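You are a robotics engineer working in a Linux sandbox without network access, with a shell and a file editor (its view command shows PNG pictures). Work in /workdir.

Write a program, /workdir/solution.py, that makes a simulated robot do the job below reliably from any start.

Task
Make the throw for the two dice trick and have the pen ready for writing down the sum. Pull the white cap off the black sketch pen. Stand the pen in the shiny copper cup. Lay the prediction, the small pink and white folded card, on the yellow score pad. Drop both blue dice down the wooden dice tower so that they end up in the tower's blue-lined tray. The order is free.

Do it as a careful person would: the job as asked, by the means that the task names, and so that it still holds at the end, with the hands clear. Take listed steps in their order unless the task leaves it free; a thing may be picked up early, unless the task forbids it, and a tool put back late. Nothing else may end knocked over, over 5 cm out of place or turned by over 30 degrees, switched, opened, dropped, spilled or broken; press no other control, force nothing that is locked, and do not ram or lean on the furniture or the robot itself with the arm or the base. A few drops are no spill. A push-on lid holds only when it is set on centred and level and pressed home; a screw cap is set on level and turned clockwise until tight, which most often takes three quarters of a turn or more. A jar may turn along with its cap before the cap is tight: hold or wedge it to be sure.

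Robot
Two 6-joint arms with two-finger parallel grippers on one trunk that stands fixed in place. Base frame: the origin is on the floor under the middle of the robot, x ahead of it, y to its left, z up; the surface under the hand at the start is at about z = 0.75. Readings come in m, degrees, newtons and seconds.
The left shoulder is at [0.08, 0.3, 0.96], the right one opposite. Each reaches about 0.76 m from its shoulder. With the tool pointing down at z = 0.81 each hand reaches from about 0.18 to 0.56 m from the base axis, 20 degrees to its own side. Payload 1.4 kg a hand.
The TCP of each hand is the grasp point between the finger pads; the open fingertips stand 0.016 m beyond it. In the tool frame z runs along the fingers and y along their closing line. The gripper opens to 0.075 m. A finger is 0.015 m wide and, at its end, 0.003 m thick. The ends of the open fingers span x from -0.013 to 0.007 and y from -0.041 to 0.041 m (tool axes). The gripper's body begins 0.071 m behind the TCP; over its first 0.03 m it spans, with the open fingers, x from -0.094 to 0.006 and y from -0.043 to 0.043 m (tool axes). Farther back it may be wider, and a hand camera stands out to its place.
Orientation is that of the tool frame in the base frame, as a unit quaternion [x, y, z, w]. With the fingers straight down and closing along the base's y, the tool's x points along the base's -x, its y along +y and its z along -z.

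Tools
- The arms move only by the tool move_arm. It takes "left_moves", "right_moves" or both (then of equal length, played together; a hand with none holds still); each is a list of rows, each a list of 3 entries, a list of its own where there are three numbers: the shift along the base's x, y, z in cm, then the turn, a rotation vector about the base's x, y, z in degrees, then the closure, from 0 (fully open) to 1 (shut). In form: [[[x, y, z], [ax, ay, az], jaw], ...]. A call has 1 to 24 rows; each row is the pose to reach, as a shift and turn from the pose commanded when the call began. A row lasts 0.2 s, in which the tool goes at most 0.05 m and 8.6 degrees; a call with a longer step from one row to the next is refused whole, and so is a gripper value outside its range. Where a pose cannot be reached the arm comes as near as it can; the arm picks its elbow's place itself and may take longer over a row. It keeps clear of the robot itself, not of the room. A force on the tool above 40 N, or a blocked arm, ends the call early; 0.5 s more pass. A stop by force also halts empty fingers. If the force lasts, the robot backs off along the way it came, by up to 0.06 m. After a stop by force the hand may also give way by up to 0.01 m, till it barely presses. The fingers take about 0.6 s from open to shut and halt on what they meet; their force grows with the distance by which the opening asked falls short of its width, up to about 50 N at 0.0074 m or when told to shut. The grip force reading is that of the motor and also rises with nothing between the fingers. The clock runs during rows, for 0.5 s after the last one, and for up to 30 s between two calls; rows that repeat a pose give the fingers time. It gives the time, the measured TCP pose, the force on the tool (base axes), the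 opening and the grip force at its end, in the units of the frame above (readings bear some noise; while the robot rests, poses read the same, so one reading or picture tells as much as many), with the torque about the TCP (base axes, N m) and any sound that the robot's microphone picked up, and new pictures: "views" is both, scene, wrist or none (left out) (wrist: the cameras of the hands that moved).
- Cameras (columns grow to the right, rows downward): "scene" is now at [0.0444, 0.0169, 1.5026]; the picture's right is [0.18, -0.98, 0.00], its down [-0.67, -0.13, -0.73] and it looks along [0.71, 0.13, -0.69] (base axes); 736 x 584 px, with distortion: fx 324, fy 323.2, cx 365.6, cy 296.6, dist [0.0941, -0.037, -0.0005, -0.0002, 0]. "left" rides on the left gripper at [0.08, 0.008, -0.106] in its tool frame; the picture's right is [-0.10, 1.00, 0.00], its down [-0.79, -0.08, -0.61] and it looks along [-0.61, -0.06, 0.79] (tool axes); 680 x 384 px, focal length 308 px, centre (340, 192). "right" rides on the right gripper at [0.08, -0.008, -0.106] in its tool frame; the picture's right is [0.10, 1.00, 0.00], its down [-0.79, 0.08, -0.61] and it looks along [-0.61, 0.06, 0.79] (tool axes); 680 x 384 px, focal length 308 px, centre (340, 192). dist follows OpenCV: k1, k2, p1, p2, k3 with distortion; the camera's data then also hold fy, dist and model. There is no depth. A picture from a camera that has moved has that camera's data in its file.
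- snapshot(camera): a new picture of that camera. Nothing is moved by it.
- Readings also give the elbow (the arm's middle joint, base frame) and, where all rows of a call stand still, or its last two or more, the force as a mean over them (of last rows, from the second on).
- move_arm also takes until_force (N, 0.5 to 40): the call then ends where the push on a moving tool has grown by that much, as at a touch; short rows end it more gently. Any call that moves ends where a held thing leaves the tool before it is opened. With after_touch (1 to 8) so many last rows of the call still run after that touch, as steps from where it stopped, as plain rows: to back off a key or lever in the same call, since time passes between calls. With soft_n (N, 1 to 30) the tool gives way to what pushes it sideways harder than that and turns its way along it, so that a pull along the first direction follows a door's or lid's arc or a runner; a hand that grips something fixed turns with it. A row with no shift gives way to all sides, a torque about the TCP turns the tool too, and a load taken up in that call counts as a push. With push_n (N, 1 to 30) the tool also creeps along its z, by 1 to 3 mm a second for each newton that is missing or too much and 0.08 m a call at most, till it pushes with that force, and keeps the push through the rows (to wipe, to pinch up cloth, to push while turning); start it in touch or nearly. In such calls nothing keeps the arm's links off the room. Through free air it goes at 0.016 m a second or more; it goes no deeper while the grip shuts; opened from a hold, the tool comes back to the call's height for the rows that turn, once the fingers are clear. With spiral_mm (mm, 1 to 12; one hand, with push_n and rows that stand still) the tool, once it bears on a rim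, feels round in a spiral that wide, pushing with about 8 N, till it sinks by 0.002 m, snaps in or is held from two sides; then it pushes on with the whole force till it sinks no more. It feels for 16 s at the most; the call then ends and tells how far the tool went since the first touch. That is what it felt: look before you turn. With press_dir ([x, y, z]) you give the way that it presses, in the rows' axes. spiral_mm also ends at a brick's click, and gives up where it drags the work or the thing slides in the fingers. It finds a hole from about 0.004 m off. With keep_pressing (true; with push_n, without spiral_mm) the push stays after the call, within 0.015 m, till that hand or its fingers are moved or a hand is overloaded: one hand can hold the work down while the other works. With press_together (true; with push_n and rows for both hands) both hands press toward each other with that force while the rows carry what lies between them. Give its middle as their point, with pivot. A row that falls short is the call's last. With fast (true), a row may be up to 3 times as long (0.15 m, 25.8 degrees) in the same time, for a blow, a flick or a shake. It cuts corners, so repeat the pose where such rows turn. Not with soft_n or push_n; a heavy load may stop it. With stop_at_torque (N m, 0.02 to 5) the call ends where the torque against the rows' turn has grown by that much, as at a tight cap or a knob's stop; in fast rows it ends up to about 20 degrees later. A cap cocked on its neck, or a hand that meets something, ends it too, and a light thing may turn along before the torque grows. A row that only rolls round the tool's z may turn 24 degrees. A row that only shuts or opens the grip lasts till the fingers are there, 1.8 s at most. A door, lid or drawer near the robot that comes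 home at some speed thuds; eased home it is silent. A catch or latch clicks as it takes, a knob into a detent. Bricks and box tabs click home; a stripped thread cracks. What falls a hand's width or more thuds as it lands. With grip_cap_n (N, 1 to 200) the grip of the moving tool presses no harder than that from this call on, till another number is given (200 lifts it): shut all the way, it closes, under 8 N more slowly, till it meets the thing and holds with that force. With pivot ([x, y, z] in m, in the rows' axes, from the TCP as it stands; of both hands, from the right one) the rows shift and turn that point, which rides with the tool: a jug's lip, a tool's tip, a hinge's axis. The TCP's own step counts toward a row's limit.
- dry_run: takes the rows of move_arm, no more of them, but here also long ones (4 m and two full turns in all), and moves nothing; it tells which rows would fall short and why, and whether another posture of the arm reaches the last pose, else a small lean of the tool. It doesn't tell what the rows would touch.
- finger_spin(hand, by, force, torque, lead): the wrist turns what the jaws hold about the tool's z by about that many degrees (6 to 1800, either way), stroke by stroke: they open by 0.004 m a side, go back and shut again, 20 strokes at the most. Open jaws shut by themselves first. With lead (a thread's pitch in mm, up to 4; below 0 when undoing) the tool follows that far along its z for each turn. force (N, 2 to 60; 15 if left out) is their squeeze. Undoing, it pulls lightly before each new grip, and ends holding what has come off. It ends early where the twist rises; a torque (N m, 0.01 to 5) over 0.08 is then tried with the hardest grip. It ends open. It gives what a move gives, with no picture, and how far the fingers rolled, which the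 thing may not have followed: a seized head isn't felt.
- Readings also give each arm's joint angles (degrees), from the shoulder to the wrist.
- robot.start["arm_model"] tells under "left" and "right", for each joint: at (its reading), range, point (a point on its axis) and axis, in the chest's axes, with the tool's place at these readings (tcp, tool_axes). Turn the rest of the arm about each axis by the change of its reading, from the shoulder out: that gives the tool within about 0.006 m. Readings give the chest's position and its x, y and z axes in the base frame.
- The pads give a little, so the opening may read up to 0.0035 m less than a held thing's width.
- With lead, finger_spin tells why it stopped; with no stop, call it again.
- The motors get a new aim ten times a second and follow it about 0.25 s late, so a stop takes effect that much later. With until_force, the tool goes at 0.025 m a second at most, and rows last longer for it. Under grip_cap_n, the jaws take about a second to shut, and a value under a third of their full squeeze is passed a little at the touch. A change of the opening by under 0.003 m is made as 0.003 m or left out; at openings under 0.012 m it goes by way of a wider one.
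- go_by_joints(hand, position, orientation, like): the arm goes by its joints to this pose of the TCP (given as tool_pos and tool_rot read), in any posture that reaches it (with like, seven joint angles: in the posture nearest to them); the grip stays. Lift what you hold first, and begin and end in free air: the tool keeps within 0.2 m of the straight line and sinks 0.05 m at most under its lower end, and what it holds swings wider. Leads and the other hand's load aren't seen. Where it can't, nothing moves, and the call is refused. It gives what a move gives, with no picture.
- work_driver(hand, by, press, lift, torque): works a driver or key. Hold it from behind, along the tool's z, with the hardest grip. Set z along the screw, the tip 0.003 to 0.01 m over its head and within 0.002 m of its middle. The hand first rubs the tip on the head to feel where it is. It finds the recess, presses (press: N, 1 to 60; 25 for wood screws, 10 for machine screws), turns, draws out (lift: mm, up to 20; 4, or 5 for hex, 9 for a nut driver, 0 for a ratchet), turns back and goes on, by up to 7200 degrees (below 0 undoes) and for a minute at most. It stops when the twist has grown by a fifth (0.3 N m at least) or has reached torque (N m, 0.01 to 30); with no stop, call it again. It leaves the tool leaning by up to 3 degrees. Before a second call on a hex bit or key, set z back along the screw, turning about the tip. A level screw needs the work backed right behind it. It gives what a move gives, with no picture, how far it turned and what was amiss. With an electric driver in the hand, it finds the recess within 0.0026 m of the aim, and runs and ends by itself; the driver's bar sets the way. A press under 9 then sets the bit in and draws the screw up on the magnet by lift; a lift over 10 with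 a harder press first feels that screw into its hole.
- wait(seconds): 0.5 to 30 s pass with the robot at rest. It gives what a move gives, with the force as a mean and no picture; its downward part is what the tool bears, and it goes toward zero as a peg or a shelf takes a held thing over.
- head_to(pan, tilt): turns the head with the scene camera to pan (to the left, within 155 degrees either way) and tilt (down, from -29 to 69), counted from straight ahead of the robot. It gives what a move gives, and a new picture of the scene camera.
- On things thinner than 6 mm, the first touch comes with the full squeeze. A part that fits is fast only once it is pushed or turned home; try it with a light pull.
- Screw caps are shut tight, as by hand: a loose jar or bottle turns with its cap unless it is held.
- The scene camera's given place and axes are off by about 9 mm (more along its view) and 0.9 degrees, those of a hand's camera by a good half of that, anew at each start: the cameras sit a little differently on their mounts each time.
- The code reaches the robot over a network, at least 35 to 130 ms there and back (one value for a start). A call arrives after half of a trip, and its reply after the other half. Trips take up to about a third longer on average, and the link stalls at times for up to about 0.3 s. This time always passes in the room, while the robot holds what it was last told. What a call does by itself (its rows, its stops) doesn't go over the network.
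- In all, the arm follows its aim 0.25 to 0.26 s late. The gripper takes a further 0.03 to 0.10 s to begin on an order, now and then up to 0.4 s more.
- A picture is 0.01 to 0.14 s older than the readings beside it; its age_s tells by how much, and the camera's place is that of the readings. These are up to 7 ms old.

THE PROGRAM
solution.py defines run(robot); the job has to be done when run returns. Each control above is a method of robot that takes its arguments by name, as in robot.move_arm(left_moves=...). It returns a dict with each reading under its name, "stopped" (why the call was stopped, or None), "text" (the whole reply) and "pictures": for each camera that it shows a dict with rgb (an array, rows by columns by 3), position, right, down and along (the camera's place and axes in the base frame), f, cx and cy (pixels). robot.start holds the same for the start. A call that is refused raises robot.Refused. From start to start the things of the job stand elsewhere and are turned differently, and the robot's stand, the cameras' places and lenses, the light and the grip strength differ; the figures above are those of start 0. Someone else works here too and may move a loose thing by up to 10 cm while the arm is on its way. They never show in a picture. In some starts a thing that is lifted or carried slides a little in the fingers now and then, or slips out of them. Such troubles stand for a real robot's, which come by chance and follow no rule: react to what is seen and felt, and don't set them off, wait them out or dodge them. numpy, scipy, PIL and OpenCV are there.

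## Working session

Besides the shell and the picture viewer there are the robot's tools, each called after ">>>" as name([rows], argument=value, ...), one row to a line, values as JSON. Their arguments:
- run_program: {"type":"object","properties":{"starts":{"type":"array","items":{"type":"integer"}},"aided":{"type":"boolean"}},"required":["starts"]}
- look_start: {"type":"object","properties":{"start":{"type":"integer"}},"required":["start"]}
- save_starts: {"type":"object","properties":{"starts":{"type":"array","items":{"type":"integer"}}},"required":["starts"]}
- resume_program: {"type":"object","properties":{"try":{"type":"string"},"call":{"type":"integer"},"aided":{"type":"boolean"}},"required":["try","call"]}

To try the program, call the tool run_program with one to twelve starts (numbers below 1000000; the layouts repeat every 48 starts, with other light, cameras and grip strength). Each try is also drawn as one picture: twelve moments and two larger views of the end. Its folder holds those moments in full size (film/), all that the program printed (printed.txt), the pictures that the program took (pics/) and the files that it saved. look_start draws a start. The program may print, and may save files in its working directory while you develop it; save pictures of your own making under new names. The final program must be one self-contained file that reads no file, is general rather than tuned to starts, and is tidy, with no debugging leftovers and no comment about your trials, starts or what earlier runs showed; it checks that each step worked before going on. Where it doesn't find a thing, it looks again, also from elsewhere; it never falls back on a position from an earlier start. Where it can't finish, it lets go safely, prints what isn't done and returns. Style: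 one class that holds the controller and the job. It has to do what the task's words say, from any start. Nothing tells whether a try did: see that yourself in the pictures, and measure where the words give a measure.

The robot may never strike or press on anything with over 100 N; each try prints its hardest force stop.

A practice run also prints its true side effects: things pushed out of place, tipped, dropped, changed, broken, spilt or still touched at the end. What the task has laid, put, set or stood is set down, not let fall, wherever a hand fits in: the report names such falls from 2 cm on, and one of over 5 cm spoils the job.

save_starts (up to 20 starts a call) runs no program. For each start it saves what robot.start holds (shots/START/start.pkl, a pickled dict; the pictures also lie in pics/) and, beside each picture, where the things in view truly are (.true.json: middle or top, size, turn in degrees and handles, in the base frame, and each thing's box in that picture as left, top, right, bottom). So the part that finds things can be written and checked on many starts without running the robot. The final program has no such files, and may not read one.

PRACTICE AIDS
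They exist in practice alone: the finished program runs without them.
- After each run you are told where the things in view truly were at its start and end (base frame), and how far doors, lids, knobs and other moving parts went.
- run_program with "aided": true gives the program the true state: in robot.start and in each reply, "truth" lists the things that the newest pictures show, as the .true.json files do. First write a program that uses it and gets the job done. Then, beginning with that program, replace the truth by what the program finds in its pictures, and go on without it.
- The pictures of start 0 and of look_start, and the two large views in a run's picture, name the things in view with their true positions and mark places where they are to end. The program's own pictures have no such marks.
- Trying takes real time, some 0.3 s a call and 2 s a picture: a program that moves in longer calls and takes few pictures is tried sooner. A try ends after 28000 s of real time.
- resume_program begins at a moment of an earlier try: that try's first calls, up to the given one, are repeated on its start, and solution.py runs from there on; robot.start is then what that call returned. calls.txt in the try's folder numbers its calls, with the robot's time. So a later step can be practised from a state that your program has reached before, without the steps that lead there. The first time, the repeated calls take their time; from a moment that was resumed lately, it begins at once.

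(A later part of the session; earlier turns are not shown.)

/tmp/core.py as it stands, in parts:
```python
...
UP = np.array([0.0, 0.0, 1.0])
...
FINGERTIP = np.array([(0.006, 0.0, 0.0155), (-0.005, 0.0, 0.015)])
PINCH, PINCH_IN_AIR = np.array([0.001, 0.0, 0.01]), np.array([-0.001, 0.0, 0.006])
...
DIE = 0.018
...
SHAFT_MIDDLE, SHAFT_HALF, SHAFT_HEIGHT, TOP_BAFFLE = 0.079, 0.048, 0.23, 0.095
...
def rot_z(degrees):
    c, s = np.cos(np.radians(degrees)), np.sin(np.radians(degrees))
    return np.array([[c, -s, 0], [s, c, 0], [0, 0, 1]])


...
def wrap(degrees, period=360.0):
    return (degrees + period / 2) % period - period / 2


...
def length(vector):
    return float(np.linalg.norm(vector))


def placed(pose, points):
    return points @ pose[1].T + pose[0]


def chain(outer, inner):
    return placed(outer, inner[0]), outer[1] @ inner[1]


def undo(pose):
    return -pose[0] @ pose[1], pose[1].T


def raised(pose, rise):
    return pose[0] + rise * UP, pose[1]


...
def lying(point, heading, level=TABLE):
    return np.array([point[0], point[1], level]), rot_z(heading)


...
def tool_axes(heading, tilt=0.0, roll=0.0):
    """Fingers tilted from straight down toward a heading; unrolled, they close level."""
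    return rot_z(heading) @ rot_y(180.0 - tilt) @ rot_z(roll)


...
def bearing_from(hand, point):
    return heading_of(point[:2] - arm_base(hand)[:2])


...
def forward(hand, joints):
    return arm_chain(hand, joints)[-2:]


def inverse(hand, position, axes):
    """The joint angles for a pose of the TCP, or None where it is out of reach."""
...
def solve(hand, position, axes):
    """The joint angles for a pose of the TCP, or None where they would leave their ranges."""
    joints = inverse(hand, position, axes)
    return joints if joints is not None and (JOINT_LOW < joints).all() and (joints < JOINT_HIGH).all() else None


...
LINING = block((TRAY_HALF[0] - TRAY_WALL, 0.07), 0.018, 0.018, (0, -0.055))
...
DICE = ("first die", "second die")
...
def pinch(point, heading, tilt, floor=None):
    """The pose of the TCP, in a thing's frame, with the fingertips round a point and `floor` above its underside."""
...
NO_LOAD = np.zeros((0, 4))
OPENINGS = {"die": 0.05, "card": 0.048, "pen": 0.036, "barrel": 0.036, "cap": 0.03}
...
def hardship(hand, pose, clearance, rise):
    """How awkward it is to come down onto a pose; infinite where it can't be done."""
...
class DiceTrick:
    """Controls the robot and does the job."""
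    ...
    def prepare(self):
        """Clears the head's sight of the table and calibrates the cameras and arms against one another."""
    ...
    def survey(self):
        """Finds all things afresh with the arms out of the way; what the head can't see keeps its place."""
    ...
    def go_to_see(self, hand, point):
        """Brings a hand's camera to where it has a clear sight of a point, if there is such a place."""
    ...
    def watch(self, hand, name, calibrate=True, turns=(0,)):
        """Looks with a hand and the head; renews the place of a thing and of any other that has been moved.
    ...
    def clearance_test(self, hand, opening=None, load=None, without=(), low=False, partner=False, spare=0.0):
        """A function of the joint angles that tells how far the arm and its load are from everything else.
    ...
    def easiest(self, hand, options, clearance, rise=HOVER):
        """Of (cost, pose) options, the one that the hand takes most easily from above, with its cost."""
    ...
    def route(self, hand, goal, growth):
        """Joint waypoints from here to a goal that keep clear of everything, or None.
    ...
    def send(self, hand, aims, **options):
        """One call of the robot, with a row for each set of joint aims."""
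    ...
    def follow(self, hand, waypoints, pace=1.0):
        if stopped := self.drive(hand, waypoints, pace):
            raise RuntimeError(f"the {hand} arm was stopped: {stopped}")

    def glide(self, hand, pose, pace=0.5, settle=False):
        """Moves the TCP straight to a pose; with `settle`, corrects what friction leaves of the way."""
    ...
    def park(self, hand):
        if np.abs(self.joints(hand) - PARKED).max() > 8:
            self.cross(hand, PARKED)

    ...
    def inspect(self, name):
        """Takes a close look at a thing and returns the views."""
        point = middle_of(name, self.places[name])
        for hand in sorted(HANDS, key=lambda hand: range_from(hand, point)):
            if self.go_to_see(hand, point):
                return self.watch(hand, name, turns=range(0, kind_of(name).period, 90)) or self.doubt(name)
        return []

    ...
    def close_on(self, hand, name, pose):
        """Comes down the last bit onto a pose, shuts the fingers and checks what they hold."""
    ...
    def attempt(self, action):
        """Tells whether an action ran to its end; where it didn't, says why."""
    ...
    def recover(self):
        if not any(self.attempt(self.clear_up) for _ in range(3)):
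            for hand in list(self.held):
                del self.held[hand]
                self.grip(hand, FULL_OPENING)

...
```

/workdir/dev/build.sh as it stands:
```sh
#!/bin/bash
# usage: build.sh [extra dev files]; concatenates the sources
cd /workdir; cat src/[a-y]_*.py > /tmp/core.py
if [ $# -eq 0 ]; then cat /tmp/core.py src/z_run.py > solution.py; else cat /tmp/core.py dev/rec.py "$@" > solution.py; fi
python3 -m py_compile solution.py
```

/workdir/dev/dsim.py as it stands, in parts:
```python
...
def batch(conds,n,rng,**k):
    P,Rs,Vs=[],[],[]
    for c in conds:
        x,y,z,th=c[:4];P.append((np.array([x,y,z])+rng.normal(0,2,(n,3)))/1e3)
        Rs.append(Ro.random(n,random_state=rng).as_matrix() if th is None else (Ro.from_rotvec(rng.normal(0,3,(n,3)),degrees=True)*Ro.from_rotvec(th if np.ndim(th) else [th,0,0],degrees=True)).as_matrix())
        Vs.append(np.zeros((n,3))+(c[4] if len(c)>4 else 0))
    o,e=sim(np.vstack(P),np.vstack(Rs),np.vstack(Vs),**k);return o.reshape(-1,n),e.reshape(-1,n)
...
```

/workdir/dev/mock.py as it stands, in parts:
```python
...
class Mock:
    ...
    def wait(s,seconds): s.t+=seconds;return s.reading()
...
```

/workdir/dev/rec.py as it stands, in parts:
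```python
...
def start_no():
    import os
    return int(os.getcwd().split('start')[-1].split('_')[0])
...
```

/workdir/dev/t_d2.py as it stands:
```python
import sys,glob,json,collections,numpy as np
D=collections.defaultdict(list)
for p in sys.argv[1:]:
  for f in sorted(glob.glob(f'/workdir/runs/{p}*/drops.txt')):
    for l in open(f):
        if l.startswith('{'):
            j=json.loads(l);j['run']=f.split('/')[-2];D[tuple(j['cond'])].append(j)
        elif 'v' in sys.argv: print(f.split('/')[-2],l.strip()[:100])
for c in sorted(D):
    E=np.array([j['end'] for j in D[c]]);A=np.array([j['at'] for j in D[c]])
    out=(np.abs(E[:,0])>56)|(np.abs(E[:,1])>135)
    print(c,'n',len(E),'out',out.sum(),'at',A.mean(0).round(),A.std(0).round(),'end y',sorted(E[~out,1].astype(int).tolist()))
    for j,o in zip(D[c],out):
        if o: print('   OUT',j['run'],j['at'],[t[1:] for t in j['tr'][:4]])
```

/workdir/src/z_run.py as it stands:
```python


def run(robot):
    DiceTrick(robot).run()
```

```bash
cd /workdir; cat > /tmp/q.py <<'E'
import sys;sys.path.insert(0,'/workdir/dev')
from dsim import *
rng=np.random.default_rng(0)
ths=list(range(0,90,10))
for e,mu in eval(sys.argv[1]):
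  print(e,mu,'rows y,z; cols theta; share of exit energies over 65 mm')
  for z in(195,240):
    for y in (52,59,66,80,95) if z>200 else (52,59,66):
        o,E=batch([(0,y,z,t) for t in ths],300,rng,e=e,mu=mu,T=1.0);print(f'{y:3d} {z}',(100*(E>65).mean(1)).round().astype(int),(o.mean(1)*100).round().astype(int),flush=True)
E
(OMP_NUM_THREADS=1 python3 /tmp/q.py "[(.65,.5),(.55,.3)]" >/tmp/a 2>&1 & OMP_NUM_THREADS=1 python3 /tmp/q.py "[(.65,1.),(.5,.7)]" >/tmp/b 2>&1; wait); cat /tmp/a /tmp/b
```

```text
0.65 0.5 rows y,z; cols theta; share of exit energies over 65 mm
 52 195 [33 28 30 23 21 30 27 30 32] [6 3 8 4 2 4 5 5 6]
 59 195 [42 12 18 22 18 17 13 18 23] [10  3  3  4  5  3  4  5  2]
 66 195 [34 14 14 23 24 25 21 18 31] [7 1 3 3 5 4 2 3 6]
 52 240 [29 19 15 23 23 18 21 13 27] [5 2 2 4 4 2 5 3 9]
 59 240 [23 10 11 23 14 12  9  8 22] [5 1 3 3 2 2 1 3 2]
 66 240 [26 10 13 21 17 16 13 12 15] [5 3 3 4 2 3 3 2 3]
 80 240 [28 21 22 21 21 20 17 22 21] [2 2 4 2 4 5 2 4 4]
 95 240 [20 21 26 24 22 21 23 21 22] [3 3 4 4 3 3 1 5 5]
0.55 0.3 rows y,z; cols theta; share of exit energies over 65 mm
 52 195 [ 7 10  4  4  3  6 12 12  8] [0 0 0 0 0 1 0 0 1]
 59 195 [ 5  7  3  2  2  5 15 14  8] [0 0 0 0 0 1 1 1 2]
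 66 195 [ 2  5  4  2  7  8  8 10 11] [0 0 0 0 0 0 0 1 0]
 52 240 [13 14 14  6 14  5  6  6  8] [0 0 0 0 1 0 0 0 0]
 59 240 [17  3  9  6 16  6  1  4  5] [1 0 1 0 1 0 0 0 0]
 66 240 [16  3  4  6  7  8  3  8  9] [1 0 0 0 1 1 0 0 0]
 80 240 [7 5 5 8 5 2 2 7 8] [1 0 0 1 0 0 0 1 0]
 95 240 [7 5 7 7 3 7 5 4 8] [0 0 0 0 0 0 0 1 0]
0.65 1.0 rows y,z; cols theta; share of exit energies over 65 mm
 52 195 [38 27 26 22 17 31 22 16 29] [6 4 5 3 3 6 4 5 4]
 59 195 [40 13 14 19 26 16 15 15 20] [7 1 2 4 3 3 2 5 3]
 66 195 [35 14 15 26 23 14 19 16 21] [7 3 2 6 6 4 4 4 2]
 52 240 [36 22 20 22 27 18 15 18 21] [8 5 4 4 6 3 3 2 3]
 59 240 [25 16 17 16 34 21 18 13 14] [3 2 3 2 4 5 1 2 4]
 66 240 [20 15 18 20 18 17 18 15 16] [4 2 5 4 3 4 1 3 2]
 80 240 [21 23 21 18 21 23 21 14 25] [2 3 4 3 5 4 3 3 4]
 95 240 [23 22 21 20 18 20 20 17 26] [3 5 4 3 3 6 5 3 7]
0.5 0.7 rows y,z; cols theta; share of exit energies over 65 mm
 52 195 [12 13 16 13  8 15 18 29 22] [1 0 1 1 0 0 0 1 0]
 59 195 [18 19 21 12  9 20 27 18 17] [1 0 1 1 1 1 1 1 1]
 66 195 [26 16 10 12 13 20 13 11 22] [1 1 0 0 0 1 0 1 0]
 52 240 [29 10 15 16 13 23 11  7 13] [1 1 3 0 0 1 1 0 1]
 59 240 [28  5  4 12 12  7  5  5  9] [1 0 0 0 1 0 0 0 0]
 66 240 [31  6  7 12 12  8  7  6  7] [1 0 0 0 0 0 0 0 0]
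 80 240 [14 16 15  8 14 14 18 14 17] [1 1 1 1 1 1 1 0 1]
 95 240 [16 18 14 16 19 14 15 15 20] [1 1 0 1 1 0 0 1 0]
```

```bash
cd /workdir; cat > /tmp/q.py <<'E'
import sys;sys.path.insert(0,'/workdir/dev')
from dsim import *
rng=np.random.default_rng(0)
ys=(52,56,60,64,68,95)
for e,mu in eval(sys.argv[1]):
  print(e,mu,'rows z; cols y',ys)
  for th in(None,65,20):
    for z in(235,260,300):
        o,E=batch([(0,y,z,th) for y in ys],700,rng,e=e,mu=mu,T=1.0);print(f'{str(th):4} {z}',(100*(E>65).mean(1)).round().astype(int),(o.mean(1)*100).round(1),flush=True)
E
(OMP_NUM_THREADS=1 python3 /tmp/q.py "[(.65,.5),(.55,.4)]" >/tmp/a 2>&1 & OMP_NUM_THREADS=1 python3 /tmp/q.py "[(.65,1.),(.5,.7)]" >/tmp/b 2>&1; wait); cat /tmp/a /tmp/b
```

```text
0.65 0.5 rows z; cols y (52, 56, 60, 64, 68, 95)
None 235 [19 18 15 14 16 22] [3.7 4.  3.3 3.  2.6 3.9]
None 260 [15 15 14 14 16 19] [3.4 2.9 2.1 3.3 1.9 3.6]
None 300 [13 10  8  8 11 21] [4.3 3.  1.7 1.  1.7 3.3]
65   235 [14 10  9 10 15 18] [2.3 2.  1.9 1.6 2.3 4.7]
65   260 [14 10 10 12 14 21] [3.  2.9 2.4 2.6 2.6 4.3]
65   300 [12 12 11 13 11 18] [1.9 2.4 2.3 2.6 1.9 2.7]
20   235 [17 14 11 13 19 22] [3.6 3.3 2.9 2.6 3.1 4.3]
20   260 [15 15 11 14 20 20] [3.1 3.3 3.7 2.6 4.  3.3]
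20   300 [16 15 12 13 17 20] [2.9 3.4 2.3 2.9 3.  4.3]
0.55 0.4 rows z; cols y (52, 56, 60, 64, 68, 95)
None 235 [10 10 10  9  9 10] [1.1 0.3 1.1 0.9 0.6 0.9]
None 260 [ 9  8  9  8  8 11] [1.1 1.1 0.7 0.9 0.7 0.7]
None 300 [ 8  6  6  7  8 13] [0.4 0.7 0.4 0.6 0.4 0.4]
65   235 [ 6  3  3  5 16  7] [0.6 0.1 0.1 0.4 1.6 0.4]
65   260 [ 5  3  4  3  7 10] [0.1 0.3 0.  0.1 0.4 1.3]
65   300 [ 4  2  1  3  6 15] [0.1 0.  0.4 0.4 0.6 0.9]
20   235 [13 12  6  6  8 12] [0.9 0.4 0.  0.3 1.  0.9]
20   260 [10  9  4  3 10 15] [0.7 0.9 0.4 0.  0.6 0.9]
20   300 [ 7  5  4  3  7 10] [1.  0.3 0.  0.7 0.4 0.4]
0.65 1.0 rows z; cols y (52, 56, 60, 64, 68, 95)
None 235 [20 19 17 17 19 23] [3.  3.7 3.  2.7 3.6 4.6]
None 260 [17 17 14 16 17 22] [3.  2.4 2.  3.6 3.6 5.1]
None 300 [13  8  8 12 14 18] [2.7 1.1 1.3 2.  2.1 4.9]
65   235 [21 13 16 17 20 19] [2.9 3.  2.6 3.4 2.3 5. ]
65   260 [17 17 16 18 19 16] [3.9 3.3 4.1 2.9 2.9 5.6]
65   300 [17 13 16 18 17 22] [4.1 2.7 3.  3.3 3.6 3.9]
20   235 [18 20 15 17 27 18] [4.7 3.6 2.4 3.1 5.6 4.6]
20   260 [20 20 16 18 20 19] [3.6 4.4 3.3 2.9 3.7 3.4]
20   300 [15 14  8 10 16 19] [2.4 2.6 1.3 3.  3.7 3.7]
0.5 0.7 rows z; cols y (52, 56, 60, 64, 68, 95)
None 235 [11 11  9 10  9 12] [0.4 0.1 0.3 0.6 0.4 1. ]
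None 260 [ 9 10 10 10 11 13] [0.9 0.3 0.3 0.4 0.6 0.3]
None 300 [ 9  6  7  8  9 14] [0.6 0.4 0.1 0.6 0.9 0.9]
65   235 [ 7  5  5  6  7 15] [0.4 0.1 0.3 0.3 0.1 0.6]
65   260 [ 8  6  5  6  9 16] [0.1 0.1 0.  0.4 0.1 1. ]
65   300 [ 7  6  6  9  6 12] [0.  0.1 0.1 0.  0.1 0.3]
20   235 [19 12  5  5 12 14] [1.7 0.6 0.1 0.1 0.7 0.4]
20   260 [14 11  5  7 14 12] [0.9 0.9 0.  0.  1.1 0.6]
20   300 [11  8  5  7 15  9] [0.7 0.3 0.3 0.3 0.7 0.1]
```

```bash
cd /workdir; cat > dev/exp11.py <<'E'
import contextlib
_bounds = bounds
def bounds(name, place):
    if name != 'tower': return _bounds(name, place)
    B = lambda c, h: (placed(place, np.array(c)), place[1], np.array(h), 0.0)
    M = SHAFT_MIDDLE
    tray = [B((.054, 0, .012), (.0, .135, .014)), B((-.054, 0, .012), (.0, .135, .014)), B((0, -.133, .012), (.054, .0, .014))]
    if TRAY_MODE: return [B((0, M, .115), (.044, .044, .113))] + tray
    return [B((0, M, .09), (.046, .046, .09))] + tray + [B((s*.044, M, .114), (.002, .046, .114)) for s in (1, -1)] + [B((0, M+s*.044, .114), (.046, .002, .114)) for s in (1, -1)]
TRAY_MODE = False
GR = [((wrap(h, 90) / 25) ** 2 + t / 60, pinch((0, 0, DIE / 2), h, t, 0.006)) for h in range(0, 360, 15) for t in (0, 20, 38, 52) if h % 90 != 45]
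def run(robot):
    raw = robot; d = DiceTrick(robot); F = open('drops.txt', 'w'); rng = np.random.default_rng(start_no() + SEED); h = 'right'
    def tower(r):
        T = [t for t in r['truth'] if 'tower' in t['name']][0]; return lying(T['centre'], T['yaw'])
    dice = lambda r: [(placed(undo(tower(r)), np.array(t['centre'])), t['yaw']) for t in r.get('truth', []) if 'blue die' in t['name']]
    S = dict(n=0, bad=[], fix=np.zeros(3), plans={})
    def fast(goal_pose, first=None, last=None):
        way = d.route(h, solve(h, *goal_pose), .25) or d.route(h, solve(h, *goal_pose), .05)
        if way is None: raise RuntimeError('no way')
        d.follow(h, way + ([] if last is None else [inverse(h, *last)]))
    def drop():
        for _ in range(8):
            c = CONDS[rng.integers(len(CONDS))]
            mouth = placed(d.places['tower'], np.array(c) / 1e3)
            opts = [(abs(sw)/40 + abs(t-45)/40 + rng.random()/2, (mouth - ax @ PINCH, ax)) for sw, t in product((0, -20, 20, -40, 40), range(20, 91, 10)) for ax in [tool_axes(bearing_from(h, mouth) + sw, t)]]
            pose = d.easiest(h, opts, d.clearance_test(h, .028, NO_LOAD, spare=-.003), .06 if c[2] < 240 else .0)[1]
            if pose is not None: break
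        else: raise StopIteration
        up = max(.27 - c[2]/1e3, 0)
        fast(raised(pose, up), last=pose if up else None)
        at = max(dice(d.reading), key=lambda p: p[0][2])[0]; miss = np.array(c)/1e3 - at
        if length(miss) > .03: raise RuntimeError('lost')
        if abs(miss[1]) > .003:
            pose = pose[0] + d.places['tower'][1] @ miss + d.pose(h)[0] - pose[0], pose[1]; d.glide(h, pose); at = max(dice(d.reading), key=lambda p: p[0][2])[0]
        old = [p for p, _ in dice(d.reading) if p[2] < .15]
        del d.held[h]; d.closure[h] = .57
        p, a = forward(h, d.aim[h]); d.send(h, [inverse(h, p + .002*UP, a)]); r = d.reading; tr = []
        for i in range(16):
            new = sorted(dice(r), key=lambda q: -min([length(q[0]-o) for o in old] + [9]))
            if new: tr.append((new[0][0]*1e3).round().astype(int).tolist())
            r = raw.dry_run(**{h + '_moves': [[[0, 0, 0], [0, 0, 0], .57]]})
        if up: d.glide(h, raised(pose, up), 1)
        else: d.reading = raw.wait(seconds=.6)
        end = max(dice(d.reading), key=lambda q: min([length(q[0]-o) for o in old] + [9]))
        F.write(json.dumps(dict(cond=c, at=(at*1e3).round().tolist(), tr=[[0] + t for t in tr], end=(end[0]*1e3).round().tolist())) + '\n'); F.flush()
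        S['n'] += 1
    def take(q):
        global TRAY_MODE
        loc = (np.r_[q[0][:2], q[0][2] - .009], rot_z(q[1]) @ tower(d.reading)[1].T)
        if not -.003 < loc[0][2] < .01 or sum(length(q[0]-b) < .005 for b in S['bad']) > 1: return False
        p = chain(d.places['tower'], loc); p = p[0] + S['fix'], p[1]
        TRAY_MODE = True; OPENINGS['die'] = 0.032
        try:
            cl = d.clearance_test(h, .032, NO_LOAD, low=True)
            pose = d.easiest(h, [(c, chain(p, g)) for c, g in GR], cl, .05)[1]
            if pose is None: return False
            d.closure[h] = .57; fast(raised(pose, .05), last=raised(pose, .02))
            S['bad'].append(q[0]); d.close_on(h, 'first die', pose)
            d.held[h] = 'first die', chain(undo(p), pose); d.glide(h, raised(pose, .05), 1)
        finally: TRAY_MODE = False
        drop(); return True
    def go():
        if not any(take(q) for q in sorted(dice(d.reading), key=lambda q: -q[0][1] * (abs(q[0][1]) < .14))): raise StopIteration
    try:
        d.prepare(); d.survey()
        for name in DICE: d.places.pop(name, None)
        d.inspect('tower'); d.go_to_see(h, placed(d.places['tower'], LINING.mean(axis=0))); d.watch(h, 'tower'); d.park(h); d.park('left')
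        d.reading = raw.head_to(pan=0, tilt=55); T0 = tower(d.reading); P0 = d.places['tower']
        for step in range(NMAX):
            d.places['tower'] = chain(P0, chain(undo(T0), tower(d.reading)))
            with contextlib.redirect_stdout(F):
                if not d.attempt(go): d.held = {}; d.recover()
            if d.setbacks > 12: break
            d.past_setbacks[0] += d.setbacks; d.setbacks = 0
            if d.past_setbacks[0] > 15: break
            F.flush()
    except StopIteration: pass
    except Exception: print(traceback.format_exc()[-400:])
    print(S['n'], 'drops'); raw.head_to(pan=150, tilt=-25)
CONDS = [(0, 60, 255), (0, 60, 300), (0, 60, 340), (0, 88, 216)]; SEED = 0; NMAX = 12
E
dev/build.sh dev/exp11.py
```

```text
(no output)
```

>>> run_program(starts=[53,57,12,10], aided=true)

```text
start 53: the program ran to its end; ended at 178 s after 133 calls; force stops 0; side effects: none; picture: runs/024_start53/film.png
truly, at the start (base frame, m): black sketch pen middle [0.395, 0.044, 0.755], turned -85.0 degrees; folded card middle [0.49, 0.09, 0.75], turned -155.0 degrees; score pad middle [0.635, 0.203, 0.754], turned 90.0 degrees; blue die middle [0.458, -0.056, 0.759], turned 126.0 degrees; dice tower middle [0.601, -0.247, 0.865], turned -107.0 degrees; blue die middle [0.653, -0.044, 0.759], turned -161.0 degrees; conjuring cup middle [0.389, 0.186, 0.79], turned 121.0 degrees; pen cap middle [0.39, 0.101, 0.755], turned -85.0 degrees; folded card leaf middle [0.487, 0.096, 0.764], turned to 0.3 degrees (shut -50.0, open 120.0); dice drawer middle [0.479, 0.5, 0.643], slid to 0.0 (shut 0.0, open 0.3); white die middle [0.585, 0.595, 0.758], turned -40.0 degrees; paper drawer middle [0.479, -0.6, 0.643], slid to 0.0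 (shut 0.0, open 0.3); dice tray middle [0.395, 0.685, 0.769], turned -88.0 degrees; white die middle [0.615, 0.65, 0.758], turned -110.0 degrees
truly, at the end (base frame, m): score pad middle [0.635, 0.203, 0.754], turned 90.0 degrees; blue die middle [0.634, -0.231, 0.765], turned 170.0 degrees; dice tower middle [0.601, -0.247, 0.865], turned -107.0 degrees; blue die middle [0.501, -0.18, 0.765], turned 65.0 degrees; playing card middle [0.857, -0.034, 0.771], turned -83.0 degrees
truly, parts that move: folded card leaf turns from -50 (shut) to 120 (open) degrees: 0.3 at the start, 0.3 to 0.3 on the way, 0.3 at the end; dice drawer slides from 0 (shut) to 300 (open) mm: 0 at the start, 0 to 0 on the way, 0 at the end; paper drawer slides from 0 (shut) to 300 (open) mm: 0 at the start, 0 to 0 on the way, 0 at the end; card box tongue turns from 0 (shut) to 95 (open) degrees: -7 at the start, -7 to -7 on the way, -7 at the end; card box flap turns from 0 (shut) to 90 (open) degrees: 37 at the start, 37 to 37 on the way, 37 at the end
4 drops

start 57: the program ran to its end; ended at 292 s after 275 calls; force stops 0; side effects: none; picture: runs/024_start57/film.png
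truly, at the start (base frame, m): black sketch pen middle [0.345, 0.144, 0.755], turned -85.0 degrees; folded card middle [0.457, 0.293, 0.75], turned -50.0 degrees; score pad middle [0.654, 0.107, 0.754], turned 137.0 degrees; blue die middle [0.459, 0.159, 0.759], turned 101.0 degrees; dice tower middle [0.503, -0.29, 0.865], turned -136.0 degrees; blue die middle [0.502, 0.05, 0.759], turned -105.0 degrees; folded card leaf middle [0.452, 0.289, 0.764], turned to 0.3 degrees (shut -50.0, open 120.0); conjuring cup middle [0.301, 0.359, 0.79], turned 77.0 degrees; pen cap middle [0.34, 0.201, 0.755], turned -85.0 degrees; paper drawer middle [0.429, -0.5, 0.643], slid to 0.0 (shut 0.0, open 0.3)
truly, at the end (base frame, m): score pad middle [0.654, 0.107, 0.754], turned 137.0 degrees; dice tower middle [0.499, -0.295, 0.865], turned -134.0 degrees; blue die middle [0.48, -0.258, 0.765], turned 128.0 degrees
truly, parts that move: folded card leaf turns from -50 (shut) to 120 (open) degrees: 0.3 at the start, 0.3 to 0.3 on the way, 0.3 at the end; paper drawer slides from 0 (shut) to 300 (open) mm: 0 at the start, 0 to 0 on the way, 0 at the end; dice drawer slides from 0 (shut) to 300 (open) mm: 0 at the start, 0 to 0 on the way, 0 at the end; card box right tab turns from 90 (shut) to 95 (open) degrees: 80 at the start, 80 to 80 on the way, 80 at the end; card box tongue turns from 0 (shut) to 95 (open) degrees: -7 at the start, -7 to -7 on the way, -7 at the end; card box flap turns from 0 (shut) to 90 (open) degrees: 37 at the start, 37 to 37 on the way, 37 at the end; dice cage turns from 0 (shut) to 180 (open) degrees: 0 at the start, 0 to 0 on the way, 0 at the end
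10 drops

start 12: the program ran to its end; ended at 172 s after 122 calls; force stops 0; side effects: die on the floor; picture: runs/024_start12/film.png
truly, at the start (base frame, m): black sketch pen middle [0.345, 0.094, 0.755], turned -85.0 degrees; folded card middle [0.378, 0.356, 0.75], turned 126.0 degrees; score pad middle [0.549, 0.103, 0.754], turned -80.0 degrees; blue die middle [0.458, -0.128, 0.759], turned -160.0 degrees; dice tower middle [0.467, -0.302, 0.865], turned -60.0 degrees; blue die middle [0.642, -0.134, 0.759], turned -80.0 degrees; folded card leaf middle [0.384, 0.361, 0.764], turned to 0.3 degrees (shut -50.0, open 120.0); conjuring cup middle [0.309, 0.246, 0.79], turned 50.0 degrees; pen cap middle [0.34, 0.151, 0.755], turned -85.0 degrees; dice drawer middle [0.429, 0.55, 0.643], slid to 0.0 (shut 0.0, open 0.3); paper drawer middle [0.429, -0.55, 0.643], slid to 0.0 (shut 0.0, open 0.3); white die middle [0.535, 0.645, 0.758], turned -40.0 degrees
truly, at the end (base frame, m): score pad middle [0.549, 0.103, 0.754], turned -80.0 degrees; blue die middle [0.382, -0.386, 0.765], turned -14.0 degrees; dice tower middle [0.467, -0.302, 0.865], turned -60.0 degrees; blue die middle [-0.378, -0.908, 0.009], turned 39.0 degrees; card box tongue middle [0.794, -0.236, 0.769], turned to -7.0 degrees (shut 0.0, open 95.0); card box flap middle [0.793, -0.235, 0.758], turned to 37.0 degrees (shut 0.0, open 90.0)
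truly, parts that move: folded card leaf turns from -50 (shut) to 120 (open) degrees: 0.3 at the start, 0.3 to 0.3 on the way, 0.3 at the end; dice drawer slides from 0 (shut) to 300 (open) mm: 0 at the start, 0 to 0 on the way, 0 at the end; paper drawer slides from 0 (shut) to 300 (open) mm: 0 at the start, 0 to 0 on the way, 0 at the end; card box tongue turns from 0 (shut) to 95 (open) degrees: -7 at the start, -7 to -7 on the way, -7 at the end; card box flap turns from 0 (shut) to 90 (open) degrees: 37 at the start, 37 to 37 on the way, 37 at the end
4 drops

start 10: the program ran to its end; ended at 338 s after 312 calls; force stops 0; side effects: die on the floor; picture: runs/024_start10/film.png
truly, at the start (base frame, m): black sketch pen middle [0.345, 0.094, 0.755], turned -85.0 degrees; folded card middle [0.496, 0.291, 0.75], turned -71.0 degrees; score pad middle [0.538, 0.067, 0.754], turned -72.0 degrees; blue die middle [0.398, -0.063, 0.759], turned -93.0 degrees; dice tower middle [0.513, -0.266, 0.865], turned -128.0 degrees; blue die middle [0.657, 0.02, 0.759], turned 118.0 degrees; conjuring cup middle [0.304, 0.322, 0.79], turned 8.0 degrees; folded card leaf middle [0.489, 0.289, 0.764], turned to 0.3 degrees (shut -50.0, open 120.0); pen cap middle [0.34, 0.151, 0.755], turned -85.0 degrees; dice drawer middle [0.429, 0.55, 0.643], slid to 0.0 (shut 0.0, open 0.3); paper drawer middle [0.429, -0.55, 0.643], slid to 0.0 (shut 0.0, open 0.3); white die middle [0.535, 0.645, 0.758], turned -40.0 degrees; card box tongue middle [0.794, -0.236, 0.769], turned to -7.0 degrees (shut 0.0, open 95.0); card box flap middle [0.793, -0.235, 0.758], turned to 37.0 degrees (shut 0.0, open 90.0); card box middle [0.824, -0.277, 0.76], turned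 -144.0 degrees
truly, at the end (base frame, m): score pad middle [0.538, 0.067, 0.754], turned -72.0 degrees; dice tower middle [0.513, -0.266, 0.865], turned -128.0 degrees; blue die middle [-0.505, 0.107, 0.009], turned 119.0 degrees; card box tongue middle [0.794, -0.236, 0.769], turned to -7.0 degrees (shut 0.0, open 95.0); card box flap middle [0.793, -0.235, 0.758], turned to 37.0 degrees (shut 0.0, open 90.0); card box middle [0.824, -0.277, 0.76], turned -144.0 degrees
truly, parts that move: folded card leaf turns from -50 (shut) to 120 (open) degrees: 0.3 at the start, 0.3 to 0.3 on the way, 0.3 at the end; dice drawer slides from 0 (shut) to 300 (open) mm: 0 at the start, 0 to 0 on the way, 0 at the end; paper drawer slides from 0 (shut) to 300 (open) mm: 0 at the start, 0 to 0 on the way, 0 at the end; card box tongue turns from 0 (shut) to 95 (open) degrees: -7 at the start, -7 to -7 on the way, -7 at the end; card box flap turns from 0 (shut) to 90 (open) degrees: 37 at the start, 37 to 37 on the way, 37 at the end
12 drops
```

```bash
cd /workdir; python3 dev/t_d2.py 024 v
```

```text
024_start53 Setback: the right hand missed the first die
024_start53 Setback: the right arm was stopped: stopped in row 24 (right hand): the held thing left the tool; th
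024_start57 Setback: the right hand missed the first die
024_start57 Setback: the right hand missed the first die
(0, 60, 255) n 6 out 1 at [ -0.  60. 254.] [3. 1. 2.] end y [-110, -104, -92, -78, -54]
   OUT 024_start10 [6.0, 58.0, 254.0] [[71, -133, 42], [139, -215, 17], [193, -269, 16], [246, -325, -151]]
(0, 60, 300) n 8 out 1 at [ -0.  60. 298.] [1. 1. 3.] end y [-106, -91, -82, -62, -53, -22, 21]
   OUT 024_start12 [-0.0, 59.0, 300.0] [[51, -292, 15], [50, -312, 12], [42, -333, -13], [30, -354, -143]]
(0, 60, 340) n 7 out 0 at [  0.  60. 339.] [1. 1. 2.] end y [-116, -104, -94, -54, -46, -39, -9]
(0, 88, 216) n 9 out 0 at [  2.  87. 217.] [3. 1. 6.] end y [-108, -90, -82, -67, -66, -59, -55, -30, 27]
```

```bash
cd /workdir; grep -h Setback runs/024_start53/drops.txt; sed -n 1,200p runs/024_start53/calls.txt | grep -v dry_run | tail -32 | awk '{printf "%s:%s %s; ", $1,$2,$4}'; python3 - <<'E'
import glob,json,numpy as np
print()
for f in sorted(glob.glob('/workdir/runs/024*/drops.txt')):
    for l in open(f):
        if l.startswith('{'):
            j=json.loads(l)
            if j['cond'][1]==88: print(f[18:25],' '.join(f"{x[1]},{x[2]},{x[3]}" for x in j['tr'][:7]))
E
```

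```text
Setback: the right hand missed the first die
Setback: the right arm was stopped: stopped in row 24 (right hand): the held thing left the tool; the commanded pose is now the measured one
54:110.1 move_arm; 55:111.3 move_arm; 72:113.4 move_arm; 73:117.1 move_arm; 74:118.8 move_arm; 75:120.0 move_arm; 76:121.6 move_arm; 77:125.1 move_arm; 78:125.9 move_arm; 95:128.0 move_arm; 96:131.3 move_arm; 97:134.3 move_arm; 98:136.0 move_arm; 99:137.2 move_arm; 100:138.4 move_arm; 101:140.3 move_arm; 102:141.9 wait; 103:143.5 move_arm; 104:145.3 move_arm; 105:146.4 move_arm; 106:148.0 move_arm; 107:153.7 move_arm; 108:155.2 wait; 109:156.4 move_arm; 110:161.7 move_arm; 111:163.5 move_arm; 112:164.6 move_arm; 113:166.2 move_arm; 114:171.5 move_arm; 115:172.3 move_arm; 132:174.8 move_arm; 133:177.7 head_to; 
start10 -22,-55,15 -22,-55,15 -22,-55,15 -22,-55,15 -22,-55,15 -22,-55,15 -22,-55,15
start10 12,-59,15 12,-59,15 12,-59,15 12,-59,15 12,-59,15 12,-59,15 12,-59,15
start10 -22,-108,16 -22,-108,15 -22,-108,15 -22,-108,15 -22,-108,15 -22,-108,15 -22,-108,15
start10 27,-67,16 27,-67,15 27,-67,15 27,-67,15 27,-67,15 27,-67,15 27,-67,15
start10 -32,-89,17 -32,-90,15 -32,-90,15 -32,-90,15 -32,-90,15 -32,-90,15 -32,-90,15
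start53 22,-76,22 22,-107,21 18,-106,32 11,-91,27 5,-81,21 0,-76,19 -2,-71,20
start53 -12,-100,26 -18,-77,19 -23,-51,17 -25,-33,22 -27,-14,19 -31,1,18 -30,13,18
start57 1,-30,15 1,-30,15 1,-30,15 1,-30,15 1,-30,15 1,-30,15 1,-30,15
start57 -17,-82,15 -17,-82,15 -17,-82,15 -17,-82,15 -17,-82,15 -17,-82,15 -17,-82,15
```

```bash
cd /workdir; python3 - <<'E'
s=open('dev/exp11.py').read()
s=s.replace("for i in range(16):","for i in range(1):").replace("if abs(miss[1]) > .003:","if abs(miss[1]) > .006:")
s=s.replace('''    def go():
        if not any(take(q) for q in sorted(dice(d.reading), key=lambda q: -q[0][1] * (abs(q[0][1]) < .14))): raise StopIteration
''','''    def drag(q):
        global TRAY_MODE
        inside = abs(q[0][0]) < .05 and abs(q[0][1]) < .13
        if q[0][2] < 0 or sum(length(q[0]-b) < .005 for b in S['dr']) > 1: return False
        S['dr'].append(q[0]); top = q[0] + [0, 0, .009 - .004]
        if inside: way = np.array([0, -.055, top[2]]) - top
        else: way = np.array([np.sign(top[0]) * (abs(top[0]) > .05), -1. * (top[1] < -.13), 0]); way = way * .03
        if length(way) < .005: return False
        way *= min(1, .04 / length(way)); T = d.places['tower']; a = placed(T, top - .002 * way / length(way)); v = T[1] @ way
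        TRAY_MODE = True
        try:
            cl = d.clearance_test(h, 0., NO_LOAD, low=True, spare=-.003); opts = []
            for hd, t in product(range(-120, 121, 20), (0, 15, 30, 45)):
                ax = tool_axes(hd, t); p = a - ax @ FINGERTIP.mean(axis=0), ax
                opts.append((t/30 + hardship(h, (p[0] + v, ax), cl, .04), p))
            pose = d.easiest(h, opts, cl, .04)[1]
            if pose is None: return False
            d.closure[h] = 1.; fast(raised(pose, .05), last=raised(pose, .02))
            for st in (pose, (pose[0] + v, pose[1]), raised((pose[0] + v, pose[1]), .05)): d.glide(h, st, .3 if st is pose else .5)
        finally: TRAY_MODE = False
        F.write('drag\\n'); return True
    S['dr'] = []
    def go():
        Q = sorted(dice(d.reading), key=lambda q: abs(q[0][0]) * 2 + abs(q[0][1] + .06))
        if not any(take(q) for q in Q) and not any(drag(q) for q in Q): raise StopIteration
''').replace("S['bad'].append(q[0]); d.close_on(h, 'first die', pose)","S['bad'].append(q[0]); d.close_on(h, 'first die', pose); S['bad'].pop()").replace("for b in S['bad']) > 1","for b in S['bad']) > 0")
s=s.replace("CONDS = [(0, 60, 255), (0, 60, 300), (0, 60, 340), (0, 88, 216)]; SEED = 0; NMAX = 12","CONDS = [(0, 88, 216), (0, 88, 216), (0, 84, 204)]; SEED = 0; NMAX = 50").replace("d.past_setbacks[0] > 15","d.past_setbacks[0] > 20")
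open('dev/exp11.py','w').write(s)
E
sed -i "s/        elif 'v' in sys.argv: print.*/        else: O[f.split('\/')[-2][4:],l.strip()[:50]]+=1/; s/^D=collections/O=collections.Counter();D=collections/; s/'end y',sorted(E\[~out,1\].astype(int).tolist()))/'end y hist',np.histogram(E[~out,1],np.arange(-125,51,25))[0],'floor',(E[:,2]<-100).sum())/; s/\[t\[1:\] for t in j\['tr'\]\[:4\]\]/j['end']/" dev/t_d2.py; echo "if 'v' in sys.argv: print(dict(O))" >> dev/t_d2.py; dev/build.sh dev/exp11.py
```

```text
(no output)
```

>>> run_program(starts=[149,153,58,60], aided=true)

```text
start 149: the program ran to its end; ended at 980 s after 442 calls; force stops 0; side effects: none; picture: runs/025_start149/film.png
truly, at the start (base frame, m): black sketch pen middle [0.395, 0.044, 0.755], turned -85.0 degrees; folded card middle [0.49, 0.09, 0.75], turned -155.0 degrees; score pad middle [0.635, 0.203, 0.754], turned 90.0 degrees; blue die middle [0.458, -0.056, 0.759], turned 126.0 degrees; dice tower middle [0.601, -0.247, 0.865], turned -107.0 degrees; blue die middle [0.653, -0.044, 0.759], turned -161.0 degrees; conjuring cup middle [0.389, 0.186, 0.79], turned 121.0 degrees; pen cap middle [0.39, 0.101, 0.755], turned -85.0 degrees; folded card leaf middle [0.487, 0.096, 0.764], turned to 0.3 degrees (shut -50.0, open 120.0); dice drawer middle [0.479, 0.5, 0.643], slid to 0.0 (shut 0.0, open 0.3); white die middle [0.585, 0.595, 0.758], turned -40.0 degrees; paper drawer middle [0.479, -0.6, 0.643], slid to 0.0 (shut 0.0, open 0.3); dice tray middle [0.395, 0.685, 0.769], turned -88.0 degrees; white die middle [0.615, 0.65, 0.758], turned -110.0 degrees
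truly, at the end (base frame, m): score pad middle [0.635, 0.203, 0.754], turned 90.0 degrees; blue die middle [0.442, -0.047, 0.759], turned 22.0 degrees; dice tower middle [0.6, -0.249, 0.865], turned -106.0 degrees; blue die middle [0.573, -0.203, 0.765], turned 55.0 degrees; card box tongue middle [0.844, -0.286, 0.769], turned to -7.0 degrees (shut 0.0, open 95.0); card box flap middle [0.843, -0.285, 0.758], turned to 37.0 degrees (shut 0.0, open 90.0); card box middle [0.874, -0.327, 0.76], turned -144.0 degrees; playing card middle [0.857, -0.034, 0.771], turned -83.0 degrees
truly, parts that move: folded card leaf turns from -50 (shut) to 120 (open) degrees: 0.3 at the start, 0.3 to 0.3 on the way, 0.3 at the end; dice drawer slides from 0 (shut) to 300 (open) mm: 0 at the start, 0 to 0 on the way, 0 at the end; paper drawer slides from 0 (shut) to 300 (open) mm: 0 at the start, 0 to 0 on the way, 0 at the end; card box tongue turns from 0 (shut) to 95 (open) degrees: -7 at the start, -7 to -7 on the way, -7 at the end; card box flap turns from 0 (shut) to 90 (open) degrees: 37 at the start, 37 to 37 on the way, 37 at the end
46 drops

start 153: the program ran to its end; ended at 584 s after 247 calls; force stops 0; side effects: none; picture: runs/025_start153/film.png
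truly, at the start (base frame, m): black sketch pen middle [0.345, 0.144, 0.755], turned -85.0 degrees; folded card middle [0.457, 0.293, 0.75], turned -50.0 degrees; score pad middle [0.654, 0.107, 0.754], turned 137.0 degrees; blue die middle [0.459, 0.159, 0.759], turned 101.0 degrees; dice tower middle [0.503, -0.29, 0.865], turned -136.0 degrees; blue die middle [0.502, 0.05, 0.759], turned -105.0 degrees; folded card leaf middle [0.452, 0.289, 0.764], turned to 0.3 degrees (shut -50.0, open 120.0); conjuring cup middle [0.301, 0.359, 0.79], turned 77.0 degrees; pen cap middle [0.34, 0.201, 0.755], turned -85.0 degrees; paper drawer middle [0.429, -0.5, 0.643], slid to 0.0 (shut 0.0, open 0.3)
truly, at the end (base frame, m): score pad middle [0.654, 0.107, 0.754], turned 137.0 degrees; blue die middle [0.539, -0.274, 0.765], turned 61.0 degrees; dice tower middle [0.504, -0.292, 0.865], turned -136.0 degrees; blue die middle [0.496, -0.319, 0.765], turned -25.0 degrees; card box right tab middle [0.774, -0.206, 0.76], turned to 80.0 degrees (shut 90.0, open 95.0); card box tongue middle [0.794, -0.186, 0.769], turned to -7.0 degrees (shut 0.0, open 95.0); card box flap middle [0.793, -0.185, 0.758], turned to 37.0 degrees (shut 0.0, open 90.0); card box middle [0.824, -0.227, 0.76], turned -144.0 degrees
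truly, parts that move: folded card leaf turns from -50 (shut) to 120 (open) degrees: 0.3 at the start, 0.3 to 0.3 on the way, 0.3 at the end; paper drawer slides from 0 (shut) to 300 (open) mm: 0 at the start, 0 to 0 on the way, 0 at the end; dice drawer slides from 0 (shut) to 300 (open) mm: 0 at the start, 0 to 0 on the way, 0 at the end; card box tongue turns from 0 (shut) to 95 (open) degrees: -7 at the start, -7 to -7 on the way, -7 at the end; card box flap turns from 0 (shut) to 90 (open) degrees: 37 at the start, 37 to 37 on the way, 37 at the end; card box right tab turns from 90 (shut) to 95 (open) degrees: 80 at the start, 80 to 80 on the way, 80 at the end; dice cage turns from 0 (shut) to 180 (open) degrees: 0 at the start, 0 to 0 on the way, 0 at the end
22 drops

start 58: the program ran to its end; ended at 262 s after 109 calls; force stops 0; side effects: none; picture: runs/025_start58/film.png
truly, at the start (base frame, m): black sketch pen middle [0.345, 0.094, 0.755], turned -85.0 degrees; folded card middle [0.496, 0.291, 0.75], turned -71.0 degrees; score pad middle [0.538, 0.067, 0.754], turned -72.0 degrees; blue die middle [0.398, -0.063, 0.759], turned -93.0 degrees; dice tower middle [0.513, -0.266, 0.865], turned -128.0 degrees; blue die middle [0.657, 0.02, 0.759], turned 118.0 degrees; conjuring cup middle [0.304, 0.322, 0.79], turned 8.0 degrees; folded card leaf middle [0.489, 0.289, 0.764], turned to 0.3 degrees (shut -50.0, open 120.0); pen cap middle [0.34, 0.151, 0.755], turned -85.0 degrees; paper drawer middle [0.429, -0.55, 0.643], slid to 0.0 (shut 0.0, open 0.3); dice drawer middle [0.429, 0.55, 0.643], slid to 0.0 (shut 0.0, open 0.3); white die middle [0.535, 0.645, 0.758], turned -40.0 degrees; card box tongue middle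 [0.794, -0.236, 0.769], turned to -7.0 degrees (shut 0.0, open 95.0); card box flap middle [0.793, -0.235, 0.758], turned to 37.0 degrees (shut 0.0, open 90.0); card box middle [0.824, -0.277, 0.76], turned -144.0 degrees
truly, at the end (base frame, m): score pad middle [0.538, 0.067, 0.754], turned -72.0 degrees; blue die middle [0.517, -0.306, 0.765], turned -37.0 degrees; dice tower middle [0.513, -0.266, 0.865], turned -128.0 degrees; blue die middle [0.48, -0.289, 0.765], turned 149.0 degrees; card box right tab middle [0.774, -0.256, 0.76], turned to 80.0 degrees (shut 90.0, open 95.0); card box tongue middle [0.794, -0.236, 0.769], turned to -7.0 degrees (shut 0.0, open 95.0); card box flap middle [0.793, -0.235, 0.758], turned to 37.0 degrees (shut 0.0, open 90.0); card box middle [0.824, -0.277, 0.76], turned -144.0 degrees; playing card middle [0.807, 0.016, 0.771], turned -83.0 degrees; playing card middle [0.806, 0.017, 0.752], turned -83.0 degrees
truly, parts that move: folded card leaf turns from -50 (shut) to 120 (open) degrees: 0.3 at the start, 0.3 to 0.3 on the way, 0.3 at the end; paper drawer slides from 0 (shut) to 300 (open) mm: 0 at the start, 0 to 0 on the way, 0 at the end; dice drawer slides from 0 (shut) to 300 (open) mm: 0 at the start, 0 to 0 on the way, 0 at the end; card box tongue turns from 0 (shut) to 95 (open) degrees: -7 at the start, -7 to -7 on the way, -7 at the end; card box flap turns from 0 (shut) to 90 (open) degrees: 37 at the start, 37 to 37 on the way, 37 at the end; card box right tab turns from 90 (shut) to 95 (open) degrees: 80 at the start, 80 to 80 on the way, 80 at the end
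7 drops

start 60: the program ran to its end; ended at 490 s after 213 calls; force stops 0; side effects: die on the floor; picture: runs/025_start60/film.png
truly, at the start (base frame, m): black sketch pen middle [0.345, 0.094, 0.755], turned -85.0 degrees; folded card middle [0.378, 0.356, 0.75], turned 126.0 degrees; score pad middle [0.549, 0.103, 0.754], turned -80.0 degrees; blue die middle [0.458, -0.128, 0.759], turned -160.0 degrees; dice tower middle [0.467, -0.302, 0.865], turned -60.0 degrees; blue die middle [0.642, -0.134, 0.759], turned -80.0 degrees; folded card leaf middle [0.384, 0.361, 0.764], turned to 0.3 degrees (shut -50.0, open 120.0); conjuring cup middle [0.309, 0.246, 0.79], turned 50.0 degrees; pen cap middle [0.34, 0.151, 0.755], turned -85.0 degrees; dice drawer middle [0.429, 0.55, 0.643], slid to 0.0 (shut 0.0, open 0.3); paper drawer middle [0.429, -0.55, 0.643], slid to 0.0 (shut 0.0, open 0.3); white die middle [0.535, 0.645, 0.758], turned -40.0 degrees
truly, at the end (base frame, m): score pad middle [0.549, 0.103, 0.754], turned -80.0 degrees; blue die middle [-0.226, -0.277, 0.009], turned -11.0 degrees; dice tower middle [0.465, -0.302, 0.865], turned -60.0 degrees; blue die middle [0.499, -0.319, 0.765], turned -15.0 degrees; card box tongue middle [0.794, -0.236, 0.769], turned to -7.0 degrees (shut 0.0, open 95.0); card box flap middle [0.793, -0.235, 0.758], turned to 37.0 degrees (shut 0.0, open 90.0); card box middle [0.824, -0.277, 0.76], turned -144.0 degrees
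truly, parts that move: folded card leaf turns from -50 (shut) to 120 (open) degrees: 0.3 at the start, 0.3 to 0.3 on the way, 0.3 at the end; dice drawer slides from 0 (shut) to 300 (open) mm: 0 at the start, 0 to 0 on the way, 0 at the end; paper drawer slides from 0 (shut) to 300 (open) mm: 0 at the start, 0 to 0 on the way, 0 at the end; card box tongue turns from 0 (shut) to 95 (open) degrees: -7 at the start, -7 to -7 on the way, -7 at the end; card box flap turns from 0 (shut) to 90 (open) degrees: 37 at the start, 37 to 37 on the way, 37 at the end; dice cage turns from 0 (shut) to 180 (open) degrees: 0 at the start, 0 to 0 on the way, 0 at the end
19 drops
```

```bash
cd /workdir; python3 dev/t_d2.py 025 v
```

```text
(0, 84, 204) n 15 out 1 at [  3.  84. 201.] [2. 2. 4.] end y hist [2 2 3 2 2 2 1] floor 1
   OUT 025_start60 [-1.0, 87.0, 206.0] [-367.0, -586.0, -741.0]
(0, 88, 216) n 79 out 4 at [ -0.  87. 221.] [2. 3. 8.] end y hist [13 27 12 12  5  6  0] floor 0
   OUT 025_start149 [-2.0, 86.0, 223.0] [131.0, -123.0, 9.0]
   OUT 025_start149 [-1.0, 89.0, 224.0] [103.0, -277.0, 9.0]
   OUT 025_start149 [-2.0, 87.0, 233.0] [152.0, -142.0, 9.0]
   OUT 025_start149 [1.0, 84.0, 221.0] [-151.0, -208.0, 9.0]
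{('start149', 'Setback: the right hand missed the first die'): 3, ('start149', 'drag'): 1, ('start153', 'drag'): 9, ('start58', 'Setback: the right hand missed the first die'): 1, ('start58', 'drag'): 4, ('start60', 'Setback: the right hand missed the first die'): 3, ('start60', 'drag'): 1}
```

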